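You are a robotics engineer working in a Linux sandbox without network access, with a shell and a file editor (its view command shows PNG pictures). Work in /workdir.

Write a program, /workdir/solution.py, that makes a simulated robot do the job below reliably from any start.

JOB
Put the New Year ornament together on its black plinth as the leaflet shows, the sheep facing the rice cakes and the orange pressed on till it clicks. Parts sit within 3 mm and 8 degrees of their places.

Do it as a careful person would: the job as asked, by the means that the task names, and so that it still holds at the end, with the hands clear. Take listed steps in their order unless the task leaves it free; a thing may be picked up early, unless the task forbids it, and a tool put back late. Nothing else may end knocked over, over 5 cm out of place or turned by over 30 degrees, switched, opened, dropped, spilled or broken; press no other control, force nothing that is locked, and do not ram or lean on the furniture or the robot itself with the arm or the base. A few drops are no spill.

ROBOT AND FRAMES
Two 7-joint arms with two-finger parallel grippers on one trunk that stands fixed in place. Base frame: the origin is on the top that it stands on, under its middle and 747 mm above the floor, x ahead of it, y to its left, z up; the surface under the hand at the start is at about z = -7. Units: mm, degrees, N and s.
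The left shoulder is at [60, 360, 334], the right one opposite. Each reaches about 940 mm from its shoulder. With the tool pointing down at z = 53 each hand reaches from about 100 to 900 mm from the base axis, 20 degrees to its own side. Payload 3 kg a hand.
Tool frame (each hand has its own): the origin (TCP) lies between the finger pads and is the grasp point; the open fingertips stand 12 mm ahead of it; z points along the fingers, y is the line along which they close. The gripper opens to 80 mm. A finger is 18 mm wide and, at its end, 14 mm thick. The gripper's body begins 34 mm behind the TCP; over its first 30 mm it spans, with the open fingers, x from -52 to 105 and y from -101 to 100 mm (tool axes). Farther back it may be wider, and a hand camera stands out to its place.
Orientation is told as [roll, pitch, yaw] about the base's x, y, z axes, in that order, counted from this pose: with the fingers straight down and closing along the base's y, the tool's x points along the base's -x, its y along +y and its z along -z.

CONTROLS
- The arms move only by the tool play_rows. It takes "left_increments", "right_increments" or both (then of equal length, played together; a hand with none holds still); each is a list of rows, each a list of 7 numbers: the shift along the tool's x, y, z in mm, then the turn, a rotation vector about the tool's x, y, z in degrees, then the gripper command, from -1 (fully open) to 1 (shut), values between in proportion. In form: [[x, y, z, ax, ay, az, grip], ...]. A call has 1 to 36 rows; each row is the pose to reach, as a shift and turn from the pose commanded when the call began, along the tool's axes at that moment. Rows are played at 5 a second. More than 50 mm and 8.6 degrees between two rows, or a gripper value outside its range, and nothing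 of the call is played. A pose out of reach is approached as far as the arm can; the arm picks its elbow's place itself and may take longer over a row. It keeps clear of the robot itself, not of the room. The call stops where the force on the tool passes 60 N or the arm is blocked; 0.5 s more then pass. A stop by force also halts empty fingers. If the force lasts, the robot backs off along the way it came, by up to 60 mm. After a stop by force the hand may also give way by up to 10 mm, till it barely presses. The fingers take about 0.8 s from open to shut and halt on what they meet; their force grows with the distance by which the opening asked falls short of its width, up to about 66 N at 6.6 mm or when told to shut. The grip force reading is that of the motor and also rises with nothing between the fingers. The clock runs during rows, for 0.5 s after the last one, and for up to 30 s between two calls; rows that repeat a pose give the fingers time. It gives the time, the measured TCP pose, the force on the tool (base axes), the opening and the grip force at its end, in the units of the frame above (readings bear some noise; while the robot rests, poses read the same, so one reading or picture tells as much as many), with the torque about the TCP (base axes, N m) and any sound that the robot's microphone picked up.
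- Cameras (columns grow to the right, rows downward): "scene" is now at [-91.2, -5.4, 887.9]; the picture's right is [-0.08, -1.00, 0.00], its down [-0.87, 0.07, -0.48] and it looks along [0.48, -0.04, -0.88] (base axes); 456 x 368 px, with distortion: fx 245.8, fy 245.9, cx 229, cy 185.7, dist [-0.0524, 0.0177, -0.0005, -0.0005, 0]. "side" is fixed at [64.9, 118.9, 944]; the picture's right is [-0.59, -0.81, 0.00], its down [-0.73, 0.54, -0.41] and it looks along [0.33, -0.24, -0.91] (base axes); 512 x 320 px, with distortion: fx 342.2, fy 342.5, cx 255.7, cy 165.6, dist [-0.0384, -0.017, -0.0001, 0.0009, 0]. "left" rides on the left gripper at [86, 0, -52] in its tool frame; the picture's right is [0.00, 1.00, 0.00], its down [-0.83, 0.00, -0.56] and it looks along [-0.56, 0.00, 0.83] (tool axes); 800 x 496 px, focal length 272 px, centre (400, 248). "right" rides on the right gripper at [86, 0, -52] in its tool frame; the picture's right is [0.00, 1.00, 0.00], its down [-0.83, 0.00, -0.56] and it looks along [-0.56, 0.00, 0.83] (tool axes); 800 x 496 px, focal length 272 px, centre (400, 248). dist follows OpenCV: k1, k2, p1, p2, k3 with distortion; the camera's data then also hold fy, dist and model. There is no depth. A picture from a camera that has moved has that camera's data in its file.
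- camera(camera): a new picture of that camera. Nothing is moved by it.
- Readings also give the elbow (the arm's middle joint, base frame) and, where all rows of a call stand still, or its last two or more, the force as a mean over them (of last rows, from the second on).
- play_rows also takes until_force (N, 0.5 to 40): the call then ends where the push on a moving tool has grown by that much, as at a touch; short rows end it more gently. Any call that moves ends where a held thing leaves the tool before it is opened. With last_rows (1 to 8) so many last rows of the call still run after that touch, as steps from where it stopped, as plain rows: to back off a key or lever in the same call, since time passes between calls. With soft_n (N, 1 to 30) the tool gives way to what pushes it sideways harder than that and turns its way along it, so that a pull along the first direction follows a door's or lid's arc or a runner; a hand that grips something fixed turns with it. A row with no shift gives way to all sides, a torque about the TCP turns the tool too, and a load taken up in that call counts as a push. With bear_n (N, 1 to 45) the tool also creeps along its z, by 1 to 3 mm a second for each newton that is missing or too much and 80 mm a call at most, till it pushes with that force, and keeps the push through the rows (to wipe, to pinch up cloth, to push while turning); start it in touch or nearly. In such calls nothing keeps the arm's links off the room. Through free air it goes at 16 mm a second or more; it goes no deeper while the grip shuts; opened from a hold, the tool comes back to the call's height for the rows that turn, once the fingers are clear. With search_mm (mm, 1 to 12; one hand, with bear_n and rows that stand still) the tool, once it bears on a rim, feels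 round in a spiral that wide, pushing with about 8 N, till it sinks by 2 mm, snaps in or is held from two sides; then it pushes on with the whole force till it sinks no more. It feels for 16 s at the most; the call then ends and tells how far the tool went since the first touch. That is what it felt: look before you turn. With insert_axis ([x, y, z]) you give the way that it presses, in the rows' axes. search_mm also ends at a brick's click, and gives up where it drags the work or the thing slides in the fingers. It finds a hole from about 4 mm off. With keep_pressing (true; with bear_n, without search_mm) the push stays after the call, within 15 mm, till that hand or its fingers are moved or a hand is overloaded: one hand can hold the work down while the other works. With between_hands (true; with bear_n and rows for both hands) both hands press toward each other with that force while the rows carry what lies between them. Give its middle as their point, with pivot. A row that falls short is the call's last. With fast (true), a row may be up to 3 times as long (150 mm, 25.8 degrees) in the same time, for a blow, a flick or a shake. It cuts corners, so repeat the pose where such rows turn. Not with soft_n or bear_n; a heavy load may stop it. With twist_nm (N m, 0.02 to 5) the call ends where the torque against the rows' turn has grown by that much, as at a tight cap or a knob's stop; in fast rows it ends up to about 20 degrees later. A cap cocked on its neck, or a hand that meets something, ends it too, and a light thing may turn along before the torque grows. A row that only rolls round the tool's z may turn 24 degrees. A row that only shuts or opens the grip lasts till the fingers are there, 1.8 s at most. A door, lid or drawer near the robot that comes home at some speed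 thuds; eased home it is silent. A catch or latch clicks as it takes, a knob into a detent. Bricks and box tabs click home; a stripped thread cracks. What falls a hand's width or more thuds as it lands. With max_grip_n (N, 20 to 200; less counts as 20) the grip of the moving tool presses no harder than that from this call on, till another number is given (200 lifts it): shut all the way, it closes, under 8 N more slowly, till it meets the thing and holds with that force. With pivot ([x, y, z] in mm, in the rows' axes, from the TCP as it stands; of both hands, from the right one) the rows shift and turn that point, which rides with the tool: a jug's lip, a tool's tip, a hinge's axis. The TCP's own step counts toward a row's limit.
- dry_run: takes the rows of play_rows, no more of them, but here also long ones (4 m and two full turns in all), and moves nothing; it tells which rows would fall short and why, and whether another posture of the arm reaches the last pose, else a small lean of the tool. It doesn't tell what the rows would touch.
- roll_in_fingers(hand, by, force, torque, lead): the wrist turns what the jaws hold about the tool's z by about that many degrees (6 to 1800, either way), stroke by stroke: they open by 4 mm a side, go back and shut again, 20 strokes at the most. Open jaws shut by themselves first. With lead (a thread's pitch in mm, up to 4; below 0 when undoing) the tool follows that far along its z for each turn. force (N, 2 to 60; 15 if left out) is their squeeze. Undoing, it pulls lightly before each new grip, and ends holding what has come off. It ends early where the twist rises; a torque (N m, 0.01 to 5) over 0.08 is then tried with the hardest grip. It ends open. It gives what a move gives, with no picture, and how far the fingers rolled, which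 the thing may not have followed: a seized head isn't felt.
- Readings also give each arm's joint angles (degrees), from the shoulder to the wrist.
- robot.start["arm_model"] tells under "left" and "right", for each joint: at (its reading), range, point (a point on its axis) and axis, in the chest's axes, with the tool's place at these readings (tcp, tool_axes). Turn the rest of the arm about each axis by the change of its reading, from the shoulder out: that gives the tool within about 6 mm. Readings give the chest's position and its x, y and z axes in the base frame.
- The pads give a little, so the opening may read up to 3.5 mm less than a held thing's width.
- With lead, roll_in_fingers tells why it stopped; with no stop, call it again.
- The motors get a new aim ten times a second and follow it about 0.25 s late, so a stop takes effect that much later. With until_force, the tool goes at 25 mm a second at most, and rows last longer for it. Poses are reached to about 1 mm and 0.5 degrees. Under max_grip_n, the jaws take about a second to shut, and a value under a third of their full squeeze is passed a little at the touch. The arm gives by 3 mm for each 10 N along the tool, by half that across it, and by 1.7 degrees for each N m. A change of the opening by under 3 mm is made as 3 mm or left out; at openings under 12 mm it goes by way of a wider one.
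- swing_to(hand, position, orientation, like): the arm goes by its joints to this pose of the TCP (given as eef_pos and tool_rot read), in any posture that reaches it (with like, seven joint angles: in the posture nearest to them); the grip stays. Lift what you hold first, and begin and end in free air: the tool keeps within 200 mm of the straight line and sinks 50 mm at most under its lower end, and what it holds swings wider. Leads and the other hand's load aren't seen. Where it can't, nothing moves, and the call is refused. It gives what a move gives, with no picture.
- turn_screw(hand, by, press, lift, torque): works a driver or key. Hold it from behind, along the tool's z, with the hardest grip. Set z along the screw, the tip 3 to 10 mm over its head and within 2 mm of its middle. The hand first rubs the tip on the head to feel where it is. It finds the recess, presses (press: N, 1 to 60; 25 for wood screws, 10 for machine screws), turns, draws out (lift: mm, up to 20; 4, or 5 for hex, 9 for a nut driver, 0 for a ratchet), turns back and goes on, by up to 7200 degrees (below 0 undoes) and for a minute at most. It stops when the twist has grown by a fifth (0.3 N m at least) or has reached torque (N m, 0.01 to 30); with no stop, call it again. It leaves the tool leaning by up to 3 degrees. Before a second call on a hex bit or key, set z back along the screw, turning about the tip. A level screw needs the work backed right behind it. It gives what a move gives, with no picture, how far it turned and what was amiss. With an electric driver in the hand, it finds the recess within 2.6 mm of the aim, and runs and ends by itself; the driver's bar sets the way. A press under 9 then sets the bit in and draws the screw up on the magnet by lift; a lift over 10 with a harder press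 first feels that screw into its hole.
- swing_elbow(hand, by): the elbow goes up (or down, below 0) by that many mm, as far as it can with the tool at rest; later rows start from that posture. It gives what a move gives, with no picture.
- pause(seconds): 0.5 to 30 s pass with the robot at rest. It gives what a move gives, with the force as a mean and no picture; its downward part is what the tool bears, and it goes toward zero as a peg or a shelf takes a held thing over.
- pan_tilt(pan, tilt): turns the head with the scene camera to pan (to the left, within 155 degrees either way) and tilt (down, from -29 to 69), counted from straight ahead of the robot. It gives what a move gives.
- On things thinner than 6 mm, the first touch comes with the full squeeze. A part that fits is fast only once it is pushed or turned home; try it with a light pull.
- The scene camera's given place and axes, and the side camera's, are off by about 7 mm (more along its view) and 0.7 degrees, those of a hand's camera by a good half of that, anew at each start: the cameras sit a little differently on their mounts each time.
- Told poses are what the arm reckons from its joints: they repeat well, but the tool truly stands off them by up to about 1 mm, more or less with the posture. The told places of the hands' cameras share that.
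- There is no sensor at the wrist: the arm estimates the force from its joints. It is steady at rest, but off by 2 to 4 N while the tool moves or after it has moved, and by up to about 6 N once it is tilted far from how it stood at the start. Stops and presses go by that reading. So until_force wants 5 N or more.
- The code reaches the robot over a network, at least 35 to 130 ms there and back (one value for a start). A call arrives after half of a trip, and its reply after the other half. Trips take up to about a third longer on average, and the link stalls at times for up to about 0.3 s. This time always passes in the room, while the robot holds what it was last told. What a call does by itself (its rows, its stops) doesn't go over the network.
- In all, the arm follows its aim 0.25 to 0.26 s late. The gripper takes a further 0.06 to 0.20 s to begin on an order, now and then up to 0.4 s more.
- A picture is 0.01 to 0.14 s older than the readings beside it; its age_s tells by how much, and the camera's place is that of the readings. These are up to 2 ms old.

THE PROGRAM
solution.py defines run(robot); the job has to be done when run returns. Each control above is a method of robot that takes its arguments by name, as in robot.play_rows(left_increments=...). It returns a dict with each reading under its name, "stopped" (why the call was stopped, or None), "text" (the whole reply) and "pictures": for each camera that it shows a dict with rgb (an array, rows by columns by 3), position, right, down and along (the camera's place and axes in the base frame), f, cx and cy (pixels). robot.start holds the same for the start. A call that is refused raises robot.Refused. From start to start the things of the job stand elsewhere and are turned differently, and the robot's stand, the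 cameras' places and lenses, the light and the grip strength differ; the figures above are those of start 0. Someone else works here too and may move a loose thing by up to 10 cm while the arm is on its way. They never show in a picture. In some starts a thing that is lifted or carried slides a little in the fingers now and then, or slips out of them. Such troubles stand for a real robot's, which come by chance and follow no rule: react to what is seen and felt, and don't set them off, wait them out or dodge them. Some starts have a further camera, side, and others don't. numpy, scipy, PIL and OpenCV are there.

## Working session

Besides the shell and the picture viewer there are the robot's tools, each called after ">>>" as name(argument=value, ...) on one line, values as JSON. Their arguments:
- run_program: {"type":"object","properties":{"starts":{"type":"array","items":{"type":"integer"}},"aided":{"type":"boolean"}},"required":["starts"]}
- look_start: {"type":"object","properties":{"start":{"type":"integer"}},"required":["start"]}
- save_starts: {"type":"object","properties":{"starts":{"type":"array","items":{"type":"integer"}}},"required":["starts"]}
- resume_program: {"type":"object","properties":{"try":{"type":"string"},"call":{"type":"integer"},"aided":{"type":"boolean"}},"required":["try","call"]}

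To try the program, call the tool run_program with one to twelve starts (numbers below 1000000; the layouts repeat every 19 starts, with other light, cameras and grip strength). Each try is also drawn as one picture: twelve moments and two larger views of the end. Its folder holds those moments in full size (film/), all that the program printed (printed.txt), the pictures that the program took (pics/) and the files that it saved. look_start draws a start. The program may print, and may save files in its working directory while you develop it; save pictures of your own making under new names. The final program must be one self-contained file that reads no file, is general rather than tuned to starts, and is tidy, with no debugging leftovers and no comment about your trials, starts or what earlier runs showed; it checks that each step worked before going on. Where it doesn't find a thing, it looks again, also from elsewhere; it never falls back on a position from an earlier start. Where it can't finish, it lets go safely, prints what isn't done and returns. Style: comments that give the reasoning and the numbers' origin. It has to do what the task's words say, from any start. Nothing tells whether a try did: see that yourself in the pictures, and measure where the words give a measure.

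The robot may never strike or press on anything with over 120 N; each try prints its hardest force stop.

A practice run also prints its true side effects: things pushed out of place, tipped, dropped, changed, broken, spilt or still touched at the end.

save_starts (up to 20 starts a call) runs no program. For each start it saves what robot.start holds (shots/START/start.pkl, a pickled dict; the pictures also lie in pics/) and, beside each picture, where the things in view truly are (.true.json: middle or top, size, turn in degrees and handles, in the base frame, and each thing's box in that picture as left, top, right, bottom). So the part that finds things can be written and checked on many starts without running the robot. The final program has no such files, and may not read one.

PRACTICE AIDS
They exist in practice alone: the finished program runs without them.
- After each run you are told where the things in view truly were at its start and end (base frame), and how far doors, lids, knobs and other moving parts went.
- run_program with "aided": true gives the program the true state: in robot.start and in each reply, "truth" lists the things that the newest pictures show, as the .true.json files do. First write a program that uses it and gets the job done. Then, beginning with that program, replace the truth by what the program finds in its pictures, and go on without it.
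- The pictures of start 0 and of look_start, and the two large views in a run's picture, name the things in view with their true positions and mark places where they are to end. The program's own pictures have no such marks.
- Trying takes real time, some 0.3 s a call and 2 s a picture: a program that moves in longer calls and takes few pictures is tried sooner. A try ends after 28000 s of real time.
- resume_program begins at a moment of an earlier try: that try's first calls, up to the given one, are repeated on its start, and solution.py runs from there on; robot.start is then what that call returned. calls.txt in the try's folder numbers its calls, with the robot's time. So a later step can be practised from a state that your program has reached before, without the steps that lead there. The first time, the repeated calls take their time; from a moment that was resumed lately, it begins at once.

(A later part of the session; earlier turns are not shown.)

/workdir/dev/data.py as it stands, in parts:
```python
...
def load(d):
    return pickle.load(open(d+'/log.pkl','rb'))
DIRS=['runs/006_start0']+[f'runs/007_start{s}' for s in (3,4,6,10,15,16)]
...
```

View /workdir/v/a.png

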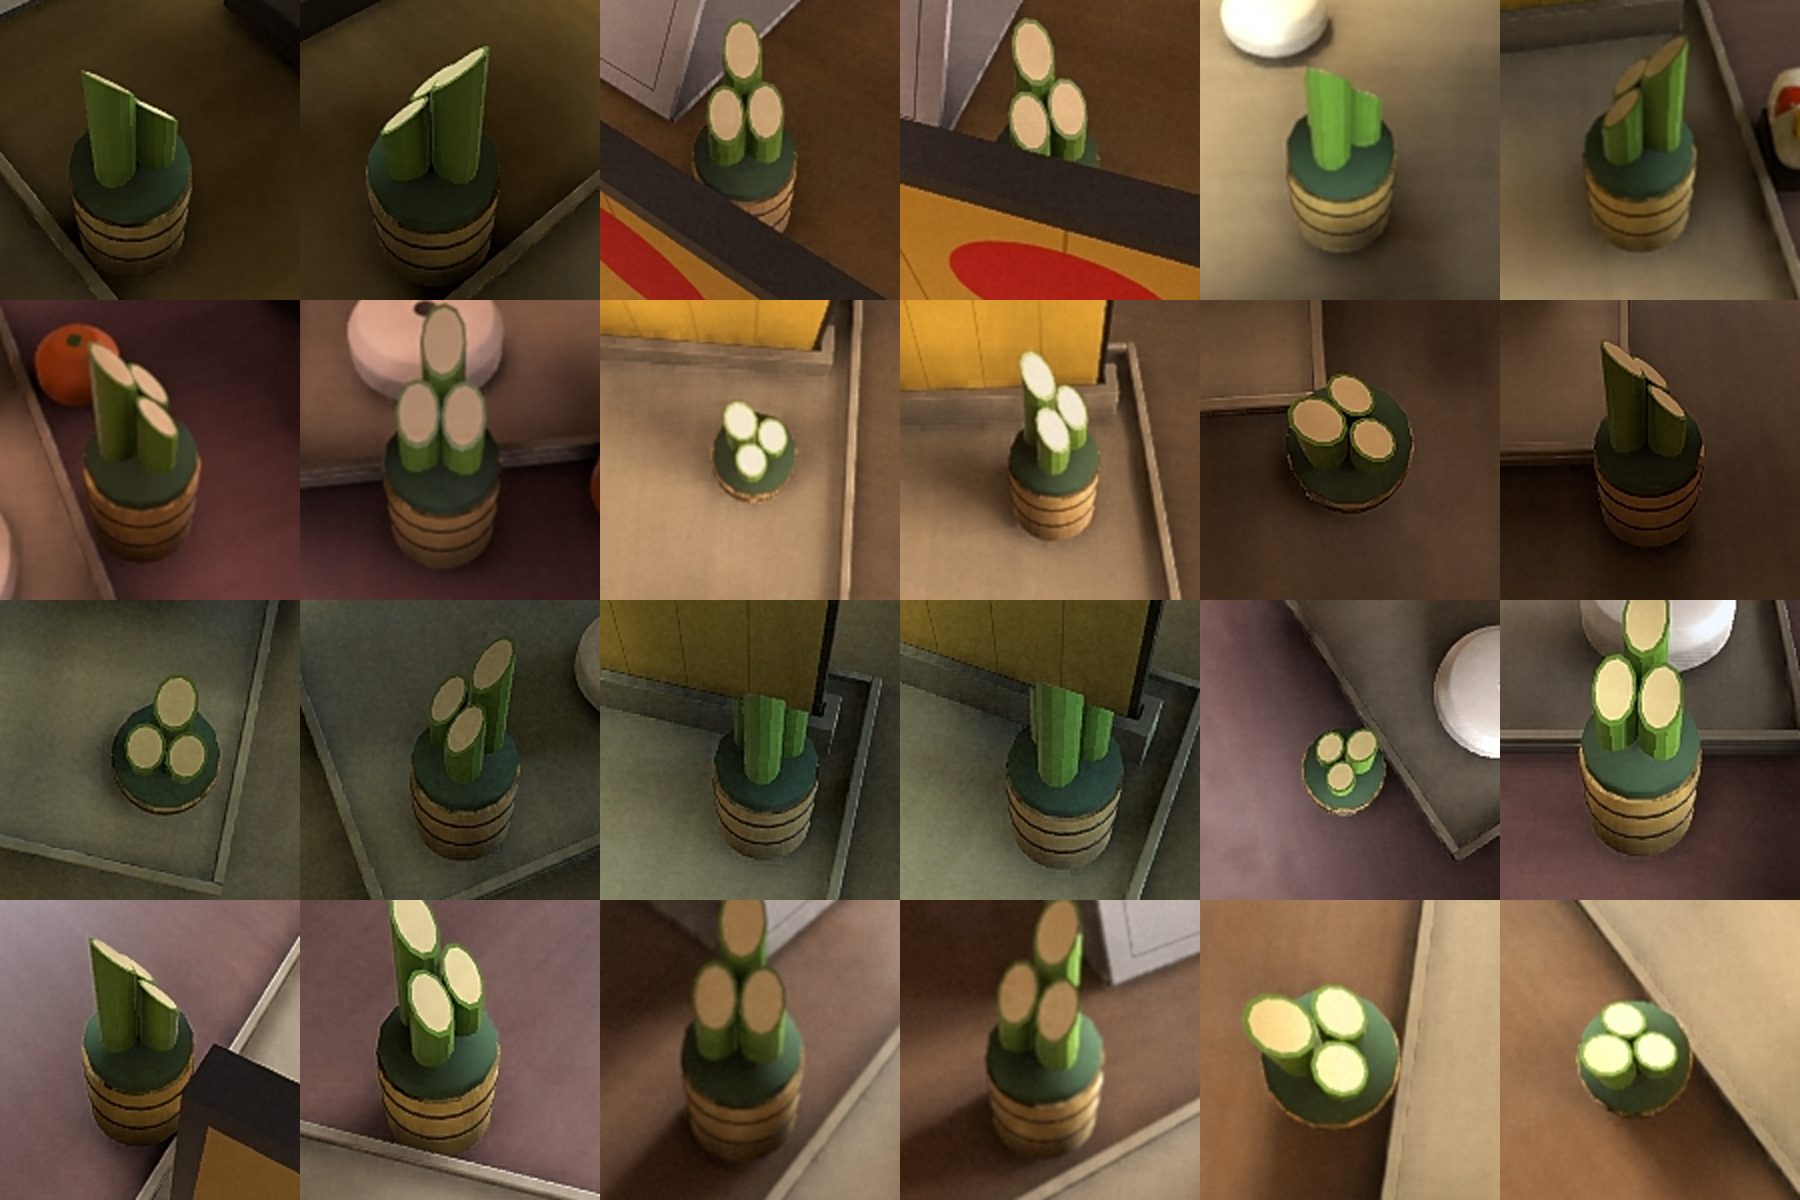

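View /workdir/v/b.png

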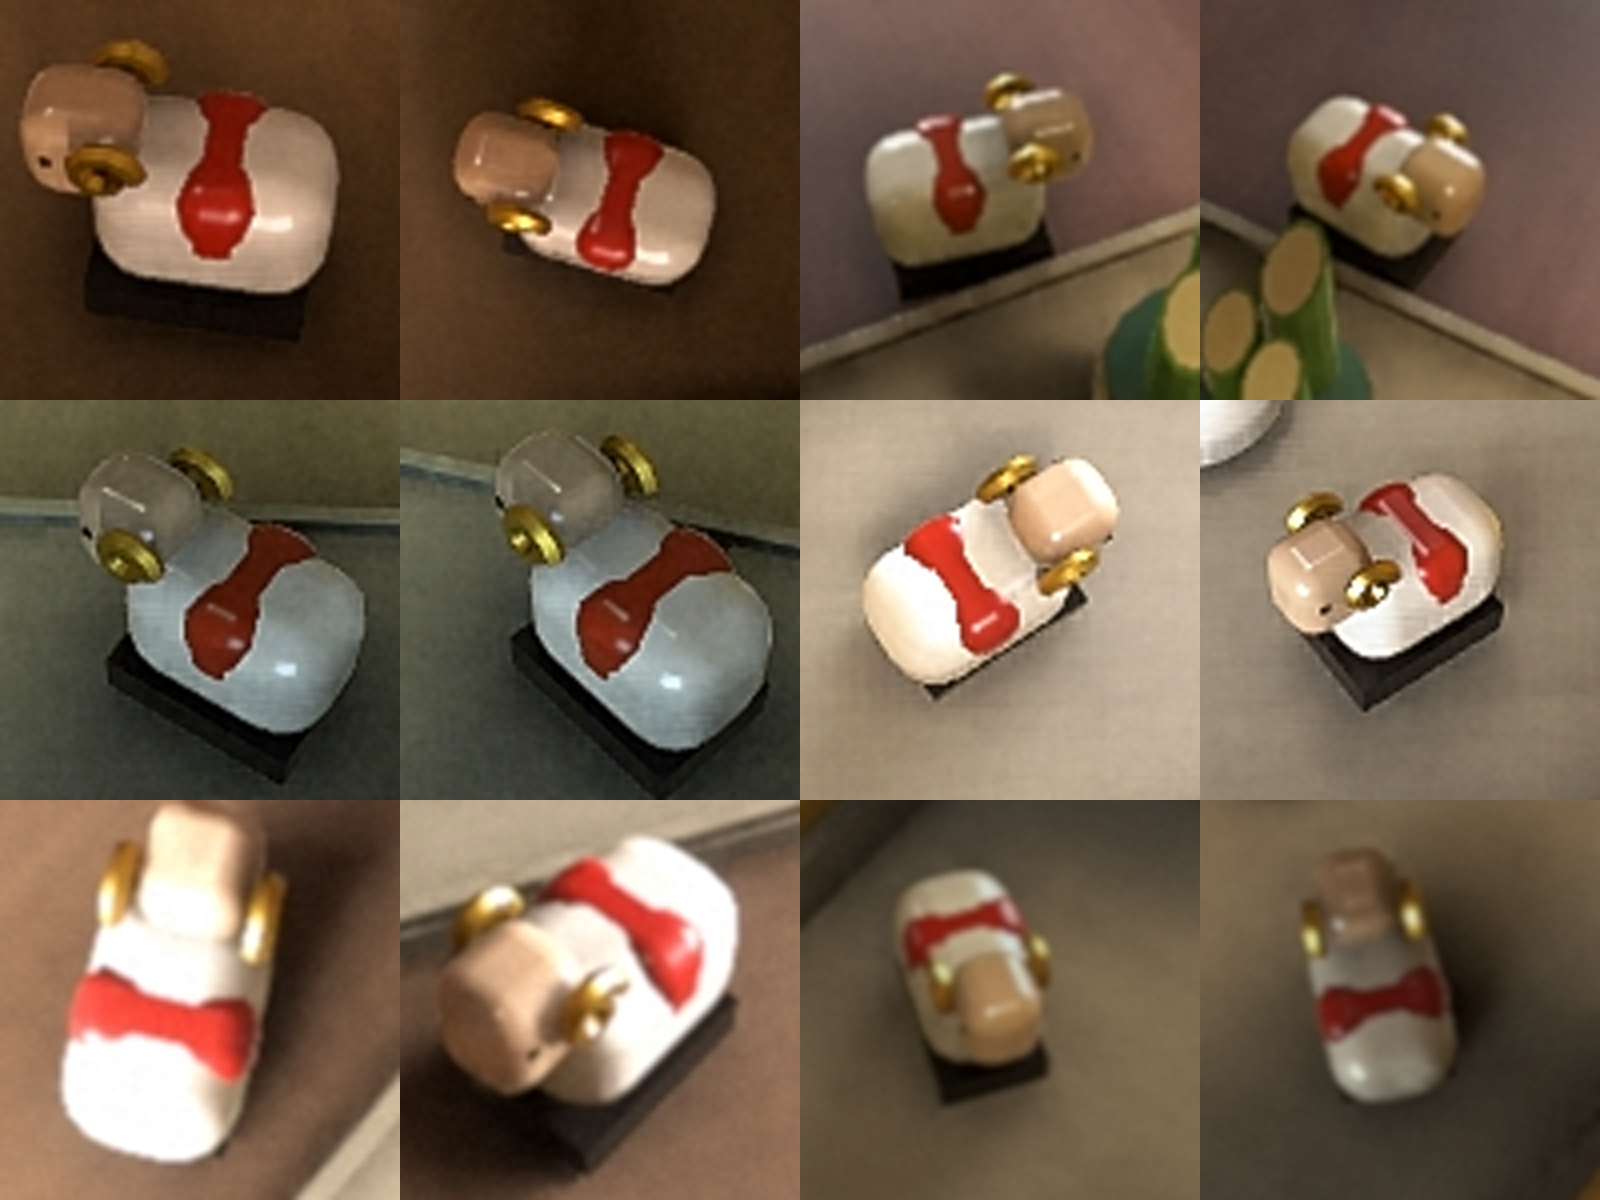

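```bash
cd /workdir && cat src/10_geometry.py && cat src/30_arm.py
```

```text
import itertools

import cv2
import numpy as np
from scipy.spatial import ConvexHull, cKDTree
from scipy.spatial.transform import Rotation


# ---------------------------------------------------------------- geometry
# A pose is a 4 x 4 matrix; lengths are in mm and angles in degrees.

def frame(shift=(0, 0, 0), turn=(0, 0, 0)):
    """The pose with this origin and this rotation vector."""
    pose = np.eye(4)
    pose[:3, :3] = Rotation.from_rotvec(turn, degrees=True).as_matrix()
    pose[:3, 3] = shift
    return pose


def spin(angle):
    return frame(turn=(0, 0, angle))


def raised(pose, height):
    return frame((0, 0, height)) @ pose


def carry(pose, points):
    return np.asarray(points, float) @ pose[:3, :3].T + pose[:3, 3]


def turn_of(pose):
    return Rotation.from_matrix(pose[:3, :3]).as_rotvec(degrees=True)


def heading(pose):
    return np.degrees(np.arctan2(pose[1, 0], pose[0, 0]))


def angle_between(a, b):
    return np.degrees(np.arctan2(np.linalg.norm(np.cross(a, b)), np.dot(a, b)))


def turn_between(a, b):
    """The shortest rotation vector that takes direction a to direction b."""
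    axis = np.cross(a, b)
    return axis / max(norm(axis), 1e-9) * angle_between(a, b)


def wrap(angle):
    return (angle + 180) % 360 - 180


inv, norm = np.linalg.inv, np.linalg.norm
UP = np.array([0., 0., 1.])
DOWN = np.diag([-1., 1., -1., 1.])  # the tool's axes at roll = pitch = yaw = 0


def box(x, y, z):
    """Corners of a box; each side is a (from, to) pair, or one number for that much either way."""
    return np.array(list(itertools.product(*[(-a, a) if np.isscalar(a) else a for a in (x, y, z)])), float)


def lathe(profile, at=(0, 0), sides=24):
    """Points of the solid that a list of (radius, height) sweeps round an upright axis."""
    a = np.arange(sides) * 2 * np.pi / sides
    return np.vstack([np.c_[at[0] + r * np.cos(a), at[1] + r * np.sin(a), np.full(sides, z)] for r, z in profile])


def walls(at, inner, thick, z):
    """The four walls round a rectangular opening with these half sizes."""
    (a, b), shift = inner, (*at, 0)
    return [p + shift for s in (-1, 1) for p in (box(a + thick, (s * b, s * (b + thick)), z),
                                                 box((s * a, s * (a + thick)), b, z))]


def ring(at, inner, outer, z, sides=24):
    points = lathe([(r, h) for r in (inner, outer) for h in z], at, sides).reshape(4, sides, 3)
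    return [points[:, [k - 1, k]].reshape(-1, 3) for k in range(sides)]


class Shape:
    """A solid made of painted convex pieces; it serves both for seeing and for keeping clear."""

    def __init__(self, pieces, scale=1.0):
        self.paints = [paint for paint, _ in pieces]
        planes, edges, triangles = [], [], []
        for k, (_, points) in enumerate(pieces):
            points = np.asarray(points, float) * scale
            hull = ConvexHull(points)
            faces = hull.equations
            planes.append(faces[np.unique(faces.round(4), axis=0, return_index=True)[1]])
            triangles.append(points[hull.simplices])
            for corner in range(3):
                other = hull.neighbors[:, corner]
                real = (other > np.arange(len(faces))) & ((faces[:, :3] * faces[other, :3]).sum(1) < 1 - 1e-6)
                ends = points[np.delete(hull.simplices[real], corner, 1)].reshape(-1, 6)
                edges.append(np.c_[ends, faces[real], faces[other[real]], np.full(len(ends), k)])
        self.first = np.cumsum([0] + [len(p) for p in planes[:-1]])
        self.planes = np.vstack(planes).astype(np.float32)
        self.edges = np.vstack(edges)  # two ends, the two planes that meet there, the piece
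        self.triangles = np.vstack(triangles)
        self.corners = np.unique(self.triangles.reshape(-1, 3), axis=0)

    def distance(self, points):
        """Signed distance of points from the solid (a little too small off its corners)."""
        heights = points.astype(np.float32) @ self.planes[:, :3].T + self.planes[:, 3]
        return np.maximum.reduceat(heights, self.first, axis=1).min(1)

    def cast(self, origin, rays):
        """For each ray, how many of its lengths away it meets the solid (or inf), and which piece."""
        slope = rays.astype(np.float32) @ self.planes[:, :3].T
        slope[slope == 0] = 1e-9
        reach = -(self.planes[:, :3] @ origin.astype(np.float32) + self.planes[:, 3]) / slope
        enter = np.maximum.reduceat(np.where(slope < 0, reach, 0), self.first, axis=1)
        leave = np.minimum.reduceat(np.where(slope > 0, reach, np.inf), self.first, axis=1)
        enter[(enter >= leave) | (enter <= 0)] = np.inf
        return enter.min(1), enter.argmin(1)

    def cloud(self, spacing):
        """Points all over the surface, about that far apart."""
        points = []
        for a, b, c in self.triangles:
            n = int(max(norm(a - b), norm(b - c), norm(c - a)) / spacing * 1.5) + 1
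            i, j = np.triu_indices(n + 1)
            points.append(a + np.outer(i / n, b - a) + np.outer(1 - j / n, c - a))
        points = np.vstack(points)
        return points[np.unique(np.round(points / spacing), axis=0, return_index=True)[1]]


# ---------------------------------------------------------------- the arms

SIDE = {'left': 1, 'right': -1}
OPEN = 80.0
ROW_MM, ROW_DEGREES = 40.0, 8.0  # a little under the limits of play_rows

# The hand in the tool frame, from the robot's description and from pictures taken by the other hand.
HAND = Shape([
    ('white', np.vstack([box(19, 100, (-34, -35)), box(23, 104, (-45, -46)), box(32, 104, (-95, -128))])),
    ('black', box((-53, -25), 17, (-84, -43))),  # the small box opposite the camera
    ('black', np.array([[x, y, z] for x, z in ((73, -62), (96, -46), (116, -70), (95, -88), (30, -102), (30, -86))
                        for y in (-15, 15)])),  # the camera on its stalk
    ('white', lathe([(46, -105), (46, -200)], sides=12)),  # the last link
    ('white', box(28, (0, 92), (-160, -112)))])  # and the buttons on it
# One finger, with its pad's face at y = 0.
FINGER = Shape([('black', box(9, (0, 14), (-7, 12))),
                ('white', np.vstack([box(9.5, (5, 14.5), (-6, -7)), box(11, (4, 26.5), (-22, -35))]))])


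def finger_frames(gap):
    return [spin(a) @ frame((0, gap / 2, 0)) for a in (0, 180)]


def tool_pose(position, yaw=0.0, lean=(0, 0, 0)):
    """The tool pointing down, turned by yaw and then leant by a level rotation vector."""
    return frame(position, lean) @ spin(yaw) @ DOWN


def unfold(pose):
    """The inverse of tool_pose, as one vector: position, yaw, lean."""
    lean = turn_between(-UP, pose[:3, 2])
    return np.r_[pose[:3, 3], heading(frame(turn=-lean) @ pose @ DOWN), lean]


def line(start, goal, extra_turn=0, step=ROW_MM):
    """Poses from start to goal, a row apart. Lean and yaw change apart, so the hand never leans more
    than at one of the ends; extra_turn (+-360) takes the yaw the long way round."""
    a = unfold(start)
    change = unfold(goal) - a
    change[3] = wrap(change[3]) + extra_turn
    rows = int(max(norm(change[:3]) / step, (abs(change[3]) + norm(change[4:])) / ROW_DEGREES)) + 1
    steps = a + np.outer(np.arange(1, rows + 1) / rows, change)
    poses = np.tile(np.eye(4), (rows, 1, 1))
    turns = Rotation.from_rotvec(steps[:, 4:], degrees=True) * Rotation.from_euler('z', steps[:, 3], degrees=True)
    poses[:, :3, :3], poses[:, :3, 3] = turns.as_matrix() @ DOWN[:3, :3], steps[:, :3]
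    return list(poses)


class Kinematics:
    """One arm's joints, from robot.start['arm_model']."""

    def __init__(self, start, side):
        model, chest = start['arm_model'][side], np.eye(4)
        chest[:3, :3], chest[:3, 3] = np.transpose(start['chest axes']), start['chest position']
        self.rest, self.limits = np.array(model['at']), np.array(model['range']).T
        self.points = carry(chest, model['point'])
        self.axes = np.array(model['axis']) @ chest[:3, :3].T
        self.axes /= norm(self.axes, axis=1)[:, None]
        self.cross = np.cross(np.eye(3), self.axes[:, None])
        tool = frame(model['tcp'])
        tool[:3, :3] = Rotation.from_matrix(np.transpose(model['tool_axes'])).as_matrix()
        self.tool = chest @ tool

    def forward(self, joints):
        """The tool's pose, and a point on each joint's axis and its direction."""
        a = np.radians(joints - self.rest)[:, None, None]
        moves = np.tile(np.eye(4), (7, 1, 1))
        moves[:, :3, :3] += np.sin(a) * self.cross + (1 - np.cos(a)) * self.cross @ self.cross
        moves[:, :3, 3] = self.points - np.einsum('kij,kj->ki', moves[:, :3, :3], self.points)
        for k in range(1, 7):
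            moves[k] = moves[k - 1] @ moves[k]
        points = np.einsum('kij,kj->ki', moves[:, :3, :3], self.points) + moves[:, :3, 3]
        return moves[6] @ self.tool, points, np.einsum('kij,kj->ki', moves[:, :3, :3], self.axes)

    def follow(self, joints, poses, margin=3.0):
        """The joint angles along a path, or None where they near a limit or the wrist would flip.
        Like the robot's own controller it takes the smallest joint step each time."""
        track, joints = [], np.array(joints, float)
        low = np.minimum(self.limits[0] + margin, joints - 0.5)
        high = np.maximum(self.limits[1] - margin, joints + 0.5)
        for goal in poses:
            before = joints.copy()
            for _ in range(3):
                pose, points, axes = self.forward(joints)
                miss = goal[:3, :3] @ pose[:3, :3].T
                error = np.r_[(goal[:3, 3] - pose[:3, 3]) / 1000, (miss - miss.T)[[2, 0, 1], [1, 2, 0]] / 2]
                if norm(error) < 1e-3:
                    break
                jacobian = np.vstack([np.cross(axes, pose[:3, 3] - points).T / 1000, axes.T])
                joints = joints + np.degrees(jacobian.T @ np.linalg.solve(jacobian @ jacobian.T + 1e-6 * np.eye(6), error))
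            if np.abs(joints - before).max() > 24 or (joints < low).any() or (joints > high).any():
                return None
            track.append(joints)
        return track

    def balls(self, joints):
        """Centres and radii of balls that cover the links from the elbow to the wrist."""
        tool, points, axes = self.forward(joints)
        elbow, wrist, across = points[3], points[5], axes[5]
        along = axes[4] * np.sign(axes[4] @ (wrist - elbow))
        motor = points[6] - 115 * tool[:3, 2]
        centres = [elbow, wrist - 300 * along, wrist - 210 * along, wrist, motor]
        centres += [wrist - back * along + side * across for back in (0, 70, 140) for side in (-78, 78)]
        return np.array(centres), np.array([115, 70, 70, 62, 62, 55, 55, 42, 42, 42, 42])


class Room:
    """What the arm has to keep clear of: the table's plane and points on everything else."""

    def __init__(self, table, clouds):
        self.table, self.points = table, np.vstack(clouds)
        self.tree = cKDTree(self.points)

    def hand_clearance(self, pose, gap):
        """Distances of the hand's body and of its fingers from the room."""
        local = carry(inv(pose), self.points[self.tree.query_ball_point(carry(pose, (0, 0, -80)), 175)])
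        local = local[(np.abs(local - (30, 0, -95)) < (115, 135, 135)).all(1)]
        body = carry(pose, HAND.corners)[:, 2].min() - self.table
        if len(local):
            body = min(body, HAND.distance(local).min())
        fingers = np.inf
        near = local[(np.abs(local - (0, 0, -10)) < (30, 85, 45)).all(1)]
        for finger in finger_frames(gap):
            fingers = min(fingers, carry(pose @ finger, FINGER.corners)[:, 2].min() - self.table)
            if len(near):
                fingers = min(fingers, FINGER.distance(carry(inv(finger), near)).min())
        return body, fingers

    def arm_clearance(self, centres, radii):
        return (np.minimum(self.tree.query(centres, distance_upper_bound=200)[0], centres[:, 2] - self.table) - radii).min()


class Arm:
    """One arm and its hand: where they are, and the calls that move them."""

    def __init__(self, robot, side):
        self.robot, self.side, self.model = robot, side, Kinematics(robot.start, side)
        self.opening = OPEN
        self.note(robot.start)

    def note(self, reply, aim=None):
        """Take the readings; aim is the pose that was commanded, from which the next rows count."""
        self.reply = reply
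        self.pose = frame(reply[self.side + '_eef_pos'])
        self.pose[:3, :3] = Rotation.from_euler('xyz', reply[self.side + '_tool_rot'], degrees=True).as_matrix()
        self.pose = self.pose @ DOWN
        self.aim = self.pose if aim is None else aim
        self.joints = np.array(reply[self.side + '_joint angles'])
        self.gap, self.force = reply[self.side + '_finger_gap'], np.array(reply[self.side + '_force'])

    def rows(self, poses):
        steps = [inv(self.aim) @ pose for pose in poses]
        grip = 1 - 2 * self.opening / OPEN
        return {self.side + '_increments': [[*map(float, step[:3, 3]), *map(float, turn_of(step)), grip] for step in steps]}

    def play(self, poses, **options):
        """Go through the poses; returns why it stopped early, or None."""
        for k in range(0, len(poses), 20):  # 20 rows turn by less than half a turn
            part = poses[k:k + 20]
            reply = self.robot.play_rows(**self.rows(part), **options)
            self.note(reply)
            if reply['stopped']:
                return reply['stopped']
        return None

    def posture(self, bearing, yaw=0.0, elbow=0.0):
        """Joints that hold the hand about 410 mm up, well over the leaflet, pointing down with this yaw
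        and at this bearing from the shoulder."""
        mirror = -SIDE[self.side]
        joints = np.array([mirror * (bearing - elbow * 0.8), -30, mirror * elbow, 137, 0, 73, 0], float)
        joints[6] = mirror * (bearing - yaw)
        return joints

    def swing(self, joints):
        pose = self.model.forward(joints)[0]
        angles = Rotation.from_matrix((pose @ DOWN)[:3, :3]).as_euler('xyz', degrees=True)
        self.note(self.robot.swing_to(hand=self.side, position=pose[:3, 3].tolist(), orientation=angles.tolist(),
                                      like=joints.tolist()))
```

```bash
cd /workdir && cat dev/collect.py dev/data.py dev/rect.py dev/mont.py dev/build.sh; ls runs runs/* | head -80; ls v | head -80
```

```text
import pickle, time
CAM = np.array([86., 0, -52]); ALONG = np.array([-0.5618, 0, 0.8273])
def run(robot):
    arms = {s: Arm(robot, s) for s in SIDE}
    log = []; truth = {}
    def learn(o):
        for t in o.get('truth') or []: truth[(t['name'], tuple(np.round(np.array(t['centre'][:2]) / 60)))] = t
    learn(robot.start)
    def snap(a, tag):
        o = robot.camera(camera=a.side); learn(o)
        log.append(dict(tag=tag, side=a.side, pic=o['pictures'][a.side], pose=a.pose.copy(), gap=a.gap, joints=a.joints))
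    for a in arms.values():
        a.play(line(a.pose, raised(a.pose, 370 - a.pose[2, 3])))
    for a in arms.values():
        a.swing(a.posture(50 * SIDE[a.side])); print(a.side, a.pose[:3, 3], a.joints)
    o = robot.camera(camera='scene'); learn(o); log.append(dict(tag='scene', pic=o['pictures']['scene']))
    clouds = []; table = 0
    for t in truth.values():
        if 'size' not in t: continue
        P = frame(t['centre']) @ spin(t['yaw']); h = np.array(t['size']) / 2
        if 'leaflet' in t['name']:
            pts = np.vstack([box(h[0], h[1], (-h[2], -h[2] + 1)), box(h[0], (20, 60), (h[2] - 1, h[2]))]); table = t['foot_top_z'][0]
        elif t['tilt']: pts = box(45, 45, 20)
        else: pts = box(*h)
        clouds.append(carry(P, Shape([('x', pts)]).cloud(10)))
    for y in (360, -360): clouds.append(Shape([('x', lathe([(90, 0), (75, 400)], (60, y), 12))]).cloud(25))
    clouds.append(Shape([('x', lathe([(60, 0), (40, 600)], (-20, 0), 12))]).cloud(25))
    room = Room(table, clouds)
    def ok(a, path):
        tr = a.model.follow(a.joints, path)
        if tr is None: return False
        return all(min(room.hand_clearance(p, 80)) > 12 and room.arm_clearance(*a.model.balls(q)) > 5 for p, q in zip(path, tr))
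    def look(a, target, dist, yaw, pitch, tag):
        P = spin(yaw) @ frame(turn=(0, pitch, 0)) @ DOWN
        P[:3, 3] = np.array(target) - P[:3, :3] @ (ALONG * dist + CAM)
        for z in (0, 200, 260):
            A = raised(a.pose, max(0, z - a.pose[2, 3])); B = raised(P, max(0, z - P[2, 3]))
            for extra in (0, 360, -360):
                path = line(a.pose, A) + line(A, B, extra) + line(B, P)
                if len(path) < 50 and ok(a, path):
                    st = a.play(path + [P, P])
                    e = inv(P) @ a.pose
                    print(tag, a.side, 'err', np.round(e[:3, 3], 1), np.round(norm(turn_of(e)), 2), st, a.joints)
                    snap(a, tag); return True
        return False
    pl = [t for t in truth.values() if 'plinth' in t['name']][0]; c = np.array([*pl['centre'][:2], table + 25])
    rng = np.random.default_rng(int(abs(c[0] * 7 + c[1])))
    for side, a in arms.items():
        s = SIDE[side]
        a.swing(a.posture(-10 * s))
        look(a, (370, 330 * s, table), 420, 0, 34, 'survey'); look(a, (370, 40 * s, table), 420, 0, 34, 'survey')
        b = -45 * s
        for dy, pitch, d in ((0, 34, 230), (-85, 0, 190), (0, 0, 170), (85, 0, 190)):
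            for dd in (0, 30, 60):
                if look(a, c, d + dd, b + dy, pitch, 'plinth'): break
        for t in list(truth.values()):
            if t['name'].split()[-1] not in ('cake', 'screen', 'decoration', 'sign', 'sheep', 'orange'): continue
            dist = np.hypot(t['centre'][0] - 60, t['centre'][1] - 360 * s); other = np.hypot(t['centre'][0] - 60, t['centre'][1] + 360 * s)
            mine = (dist < other and dist > 300) or (other <= 300)
            if not mine: continue
            n = 0; want = 2 if t['name'].split()[-1] in ('decoration', 'sheep', 'sign', 'screen') else 1
            for k in range(30):
                if look(a, t['centre'], rng.uniform(115, 150) + 3 * k + (40 if 'screen' in t['name'] else 0), rng.uniform(-130, 130), rng.choice([0, 0, 25]), t['name']): n += 1
                if n == want: break
        up = raised(a.pose, 340 - a.pose[2, 3]); a.play(line(a.pose, up))
        a.swing(a.posture(50 * s))
    pickle.dump((log, list(truth.values())), open('log.pkl', 'wb'))
import pickle,glob,numpy as np
def load(d):
    return pickle.load(open(d+'/log.pkl','rb'))
DIRS=['runs/006_start0']+[f'runs/007_start{s}' for s in (3,4,6,10,15,16)]
def proj(pic,X):
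    W=np.asarray(X,float)-pic['position']
    return np.stack([pic['cx']+pic['f']*(W@pic['right'])/(W@pic['along']),pic['cy']+pic['f']*(W@pic['down'])/(W@pic['along'])],-1)
import numpy as np, cv2
def rect(pic,O,U,V,ur,vr,sc=4,grid=10):
    a=np.arange(ur[0]*sc,ur[1]*sc)/sc; b=np.arange(vr[1]*sc,vr[0]*sc,-1)/sc
    A,B=np.meshgrid(a,b)
    W=np.array(O)+A[...,None]*U+B[...,None]*V-pic['position']
    u=pic['cx']+pic['f']*(W@pic['right'])/(W@pic['along']); v=pic['cy']+pic['f']*(W@pic['down'])/(W@pic['along'])
    im=cv2.remap(pic['rgb'],u.astype('f4'),v.astype('f4'),cv2.INTER_CUBIC); g=im.copy()
    for x in range(int(np.ceil(ur[0]/grid)*grid),int(ur[1]),grid):
        X=int((x-ur[0])*sc); cv2.line(g,(X,0),(X,im.shape[0]),(0,255,255),1)
    for y in range(int(np.ceil(vr[0]/grid)*grid),int(vr[1]),grid):
        Y=int((vr[1]-y)*sc); cv2.line(g,(0,Y),(im.shape[1],Y),(0,255,255),1)
    im=cv2.addWeighted(im,.7,g,.3,0)
    for x in range(int(np.ceil(ur[0]/grid)*grid),int(ur[1]),grid): cv2.putText(im,str(x),(int((x-ur[0])*sc)-8,12),0,.35,(255,255,0))
    for y in range(int(np.ceil(vr[0]/grid)*grid),int(vr[1]),grid): cv2.putText(im,str(y),(0,int((vr[1]-y)*sc)+3),0,.35,(255,255,0))
    return im
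import sys
from PIL import Image
out=sys.argv[1]; cols=int(sys.argv[2]); sc=float(sys.argv[3]); rot=int(sys.argv[4]); fs=sys.argv[5:]
ims=[Image.open(f).convert('RGB').rotate(rot) for f in fs]
w=max(i.size[0] for i in ims); h=max(i.size[1] for i in ims)
W=Image.new('RGB',(w*cols,h*((len(ims)+cols-1)//cols)))
for k,i in enumerate(ims): W.paste(i,((k%cols)*w,(k//cols)*h))
W.resize((int(W.size[0]*sc),int(W.size[1]*sc)),Image.LANCZOS).save(out)
#!/bin/sh
cd /workdir; cat src/*.py $@ > solution.py; python3 -m py_compile solution.py
runs:
002_start1
003_start0
005_start0
006_start0
007_start1
007_start10
007_start13
007_start15
007_start16
007_start2
007_start3
007_start4
007_start6
007_start8

runs/002_start1:
pics

runs/003_start0:
calls.txt
film
film.png
log.pkl
pics
printed.txt
solution.py

runs/005_start0:
Q.pkl
calls.txt
film
film.png
log.pkl
pics
printed.txt
solution.py

runs/006_start0:
calls.txt
film
film.png
log.pkl
pics
printed.txt
solution.py

runs/007_start1:
calls.txt
film
film.png
pics
printed.txt
solution.py

runs/007_start10:
calls.txt
film
film.png
log.pkl
pics
printed.txt
solution.py

runs/007_start13:
calls.txt
film
film.png
pics
printed.txt
solution.py

runs/007_start15:
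calls.txt
film
film.png
log.pkl
pics
printed.txt
solution.py
a.png
b.png
c.png
rights.png
scenes.png
```

View /workdir/start0/pics/000_scene.png

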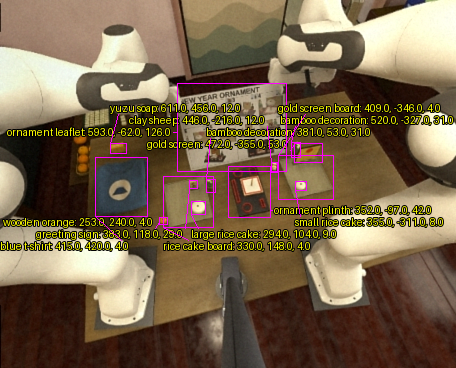

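```bash
cd /workdir && python3 -c "
import sys; sys.path.insert(0,'dev')
from data import *
for d in DIRS:
    log,truth=load(d)
    print(d,[(i,l['tag'].split()[-1][:6],l.get('side','-')[0]) for i,l in enumerate(log)])
log,truth=load(DIRS[0])
for t in truth: print(t)
"; ls runs/006_start0/pics
```

```text
runs/006_start0 [(0, 'scene', '-'), (1, 'survey', 'l'), (2, 'survey', 'l'), (3, 'plinth', 'l'), (4, 'plinth', 'l'), (5, 'plinth', 'l'), (6, 'plinth', 'l'), (7, 'cake', 'l'), (8, 'cake', 'l'), (9, 'decora', 'l'), (10, 'decora', 'l'), (11, 'sign', 'l'), (12, 'sign', 'l'), (13, 'survey', 'r'), (14, 'survey', 'r'), (15, 'plinth', 'r'), (16, 'plinth', 'r'), (17, 'plinth', 'r'), (18, 'plinth', 'r'), (19, 'screen', 'r'), (20, 'screen', 'r'), (21, 'decora', 'r'), (22, 'decora', 'r'), (23, 'sheep', 'r'), (24, 'sheep', 'r'), (25, 'orange', 'r')]
runs/007_start3 [(0, 'scene', '-'), (1, 'survey', 'l'), (2, 'survey', 'l'), (3, 'plinth', 'l'), (4, 'plinth', 'l'), (5, 'plinth', 'l'), (6, 'plinth', 'l'), (7, 'cake', 'l'), (8, 'decora', 'l'), (9, 'decora', 'l'), (10, 'sign', 'l'), (11, 'sign', 'l'), (12, 'sheep', 'l'), (13, 'sheep', 'l'), (14, 'orange', 'l'), (15, 'survey', 'r'), (16, 'survey', 'r'), (17, 'plinth', 'r'), (18, 'plinth', 'r'), (19, 'plinth', 'r'), (20, 'plinth', 'r'), (21, 'cake', 'r'), (22, 'screen', 'r'), (23, 'screen', 'r'), (24, 'decora', 'r'), (25, 'decora', 'r')]
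runs/007_start4 [(0, 'scene', '-'), (1, 'survey', 'l'), (2, 'survey', 'l'), (3, 'plinth', 'l'), (4, 'plinth', 'l'), (5, 'plinth', 'l'), (6, 'plinth', 'l'), (7, 'cake', 'l'), (8, 'cake', 'l'), (9, 'decora', 'l'), (10, 'decora', 'l'), (11, 'sign', 'l'), (12, 'sign', 'l'), (13, 'orange', 'l'), (14, 'survey', 'r'), (15, 'survey', 'r'), (16, 'plinth', 'r'), (17, 'plinth', 'r'), (18, 'plinth', 'r'), (19, 'plinth', 'r'), (20, 'screen', 'r'), (21, 'screen', 'r'), (22, 'decora', 'r'), (23, 'decora', 'r')]
runs/007_start6 [(0, 'scene', '-'), (1, 'survey', 'l'), (2, 'survey', 'l'), (3, 'plinth', 'l'), (4, 'plinth', 'l'), (5, 'plinth', 'l'), (6, 'plinth', 'l'), (7, 'cake', 'l'), (8, 'sign', 'l'), (9, 'sign', 'l'), (10, 'survey', 'r'), (11, 'survey', 'r'), (12, 'plinth', 'r'), (13, 'plinth', 'r'), (14, 'plinth', 'r'), (15, 'plinth', 'r'), (16, 'cake', 'r'), (17, 'screen', 'r'), (18, 'screen', 'r'), (19, 'decora', 'r'), (20, 'decora', 'r'), (21, 'decora', 'r'), (22, 'decora', 'r'), (23, 'sheep', 'r'), (24, 'sheep', 'r'), (25, 'orange', 'r')]
runs/007_start10 [(0, 'scene', '-'), (1, 'survey', 'l'), (2, 'survey', 'l'), (3, 'plinth', 'l'), (4, 'plinth', 'l'), (5, 'plinth', 'l'), (6, 'cake', 'l'), (7, 'cake', 'l'), (8, 'sign', 'l'), (9, 'sign', 'l'), (10, 'survey', 'r'), (11, 'survey', 'r'), (12, 'plinth', 'r'), (13, 'plinth', 'r'), (14, 'screen', 'r'), (15, 'screen', 'r'), (16, 'decora', 'r'), (17, 'decora', 'r'), (18, 'decora', 'r'), (19, 'decora', 'r'), (20, 'sheep', 'r'), (21, 'sheep', 'r'), (22, 'orange', 'r')]
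runs/007_start15 [(0, 'scene', '-'), (1, 'survey', 'l'), (2, 'survey', 'l'), (3, 'plinth', 'l'), (4, 'plinth', 'l'), (5, 'plinth', 'l'), (6, 'plinth', 'l'), (7, 'cake', 'l'), (8, 'cake', 'l'), (9, 'decora', 'l'), (10, 'decora', 'l'), (11, 'sign', 'l'), (12, 'sign', 'l'), (13, 'sheep', 'l'), (14, 'sheep', 'l'), (15, 'survey', 'r'), (16, 'survey', 'r'), (17, 'plinth', 'r'), (18, 'plinth', 'r'), (19, 'plinth', 'r'), (20, 'plinth', 'r'), (21, 'screen', 'r'), (22, 'screen', 'r'), (23, 'decora', 'r'), (24, 'decora', 'r'), (25, 'orange', 'r')]
runs/007_start16 [(0, 'scene', '-'), (1, 'survey', 'l'), (2, 'survey', 'l'), (3, 'plinth', 'l'), (4, 'plinth', 'l'), (5, 'plinth', 'l'), (6, 'decora', 'l'), (7, 'decora', 'l'), (8, 'decora', 'l'), (9, 'decora', 'l'), (10, 'sign', 'l'), (11, 'sign', 'l'), (12, 'orange', 'l'), (13, 'survey', 'r'), (14, 'survey', 'r'), (15, 'plinth', 'r'), (16, 'plinth', 'r'), (17, 'plinth', 'r'), (18, 'plinth', 'r'), (19, 'cake', 'r'), (20, 'cake', 'r'), (21, 'screen', 'r'), (22, 'screen', 'r'), (23, 'sheep', 'r'), (24, 'sheep', 'r')]
{'name': 'ornament plinth', 'centre': [352.0, -97.0, 42.0], 'size': [207.0, 122.0, 98.0], 'yaw': 7.0, 'tilt': 0, 'foot_top_z': [-7.0, 91.0]}
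{'name': 'large rice cake', 'centre': [294.0, 104.0, 9.0], 'size': [53.0, 53.0, 22.0], 'yaw': -81.0, 'tilt': 0, 'foot_top_z': [-1.0, 20.0]}
{'name': 'small rice cake', 'centre': [355.0, -311.0, 8.0], 'size': [41.0, 41.0, 18.0], 'yaw': -81.0, 'tilt': 0, 'foot_top_z': [-1.0, 16.0]}
{'name': 'gold screen', 'centre': [472.0, -355.0, 53.0], 'size': [94.0, 6.0, 108.0], 'yaw': -81.0, 'tilt': 0, 'foot_top_z': [-1.0, 107.0]}
{'name': 'bamboo decoration', 'centre': [381.0, 53.0, 31.0], 'size': [30.0, 30.0, 76.0], 'yaw': 26.0, 'tilt': 0, 'foot_top_z': [-7.0, 69.0]}
{'name': 'bamboo decoration', 'centre': [520.0, -327.0, 31.0], 'size': [30.0, 30.0, 76.0], 'yaw': -40.0, 'tilt': 0, 'foot_top_z': [-7.0, 69.0]}
{'name': 'greeting sign', 'centre': [383.0, 118.0, 29.0], 'size': [26.0, 6.0, 60.0], 'yaw': -81.0, 'tilt': 0, 'foot_top_z': [-1.0, 59.0]}
{'name': 'clay sheep', 'centre': [446.0, -216.0, 12.0], 'size': [40.0, 21.0, 38.0], 'yaw': -15.0, 'tilt': 0, 'foot_top_z': [-7.0, 31.0]}
{'name': 'wooden orange', 'centre': [253.0, 240.0, 4.0], 'size': [28.0, 28.0, 23.0], 'yaw': 164.0, 'tilt': 0, 'foot_top_z': [-7.0, 16.0]}
{'name': 'ornament leaflet', 'centre': [593.0, -62.0, 126.0], 'size': [420.0, 193.0, 265.0], 'yaw': -82.0, 'tilt': 0, 'foot_top_z': [-7.0, 258.0]}
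{'name': 'rice cake board', 'centre': [330.0, 148.0, 4.0], 'size': [169.0, 188.0, 23.0], 'yaw': -81.0, 'tilt': 0, 'foot_top_z': [-7.0, 16.0]}
{'name': 'blue t-shirt', 'centre': [415.0, 420.0, 4.0], 'corners': [[510.0, 538.0, 0.0], [295.0, 497.0, 4.0], [322.0, 306.0, 2.0], [543.0, 330.0, -5.0]], 'top_z': 24.0, 'own_corners': [[530.0, 462.0, 4.0], [540.0, 396.0, 1.0], [455.0, 353.0, 2.0], [435.0, 497.0, 4.0]], 'lies_open': 0.27, 'neck': [537.0, 441.0, 0.0]}
{'name': 'gold screen board', 'centre': [409.0, -346.0, 4.0], 'size': [169.0, 188.0, 23.0], 'yaw': -81.0, 'tilt': 0, 'foot_top_z': [-7.0, 16.0]}
{'name': 'yuzu soap', 'centre': [611.0, 456.0, 12.0], 'size': [58.0, 38.0, 23.0], 'yaw': -81.0, 'tilt': 90, 'foot_top_z': [-7.0, 31.0]}
000_left.json
000_left.png
000_right.json
000_right.png
000_scene.json
000_scene.png
000_side.json
000_side.png
006_scene.json
006_scene.png
009_left.json
009_left.png
012_left.json
012_left.png
014_left.json
014_left.png
017_left.json
017_left.png
019_left.json
019_left.png
022_left.json
022_left.png
026_left.json
026_left.png
030_left.json
030_left.png
034_left.json
034_left.png
036_left.json
036_left.png
039_left.json
039_left.png
043_left.json
043_left.png
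049_right.json
049_right.png
052_right.json
052_right.png
054_right.json
054_right.png
057_right.json
057_right.png
059_right.json
059_right.png
062_right.json
062_right.png
066_right.json
066_right.png
068_right.json
068_right.png
072_right.json
072_right.png
074_right.json
074_right.png
077_right.json
077_right.png
079_right.json
079_right.png
083_right.json
083_right.png
```

```bash
cd /workdir && cat > /tmp/a.py <<'E'
import sys; sys.path.insert(0,'dev')
from data import *
import cv2
log,truth=load(DIRS[0])
ims=[log[i]['pic']['rgb'][::-1,::-1] for i in (3,5,16,18)]
im=np.vstack([np.hstack(ims[:2]),np.hstack(ims[2:])])
cv2.imwrite('v/a.png',im[...,::-1])
print(log[3]['pic'].keys())
E
python3 /tmp/a.py
```

```text
dict_keys(['position', 'right', 'down', 'along', 'f', 'cx', 'cy', 'age_s', 'rgb'])
```

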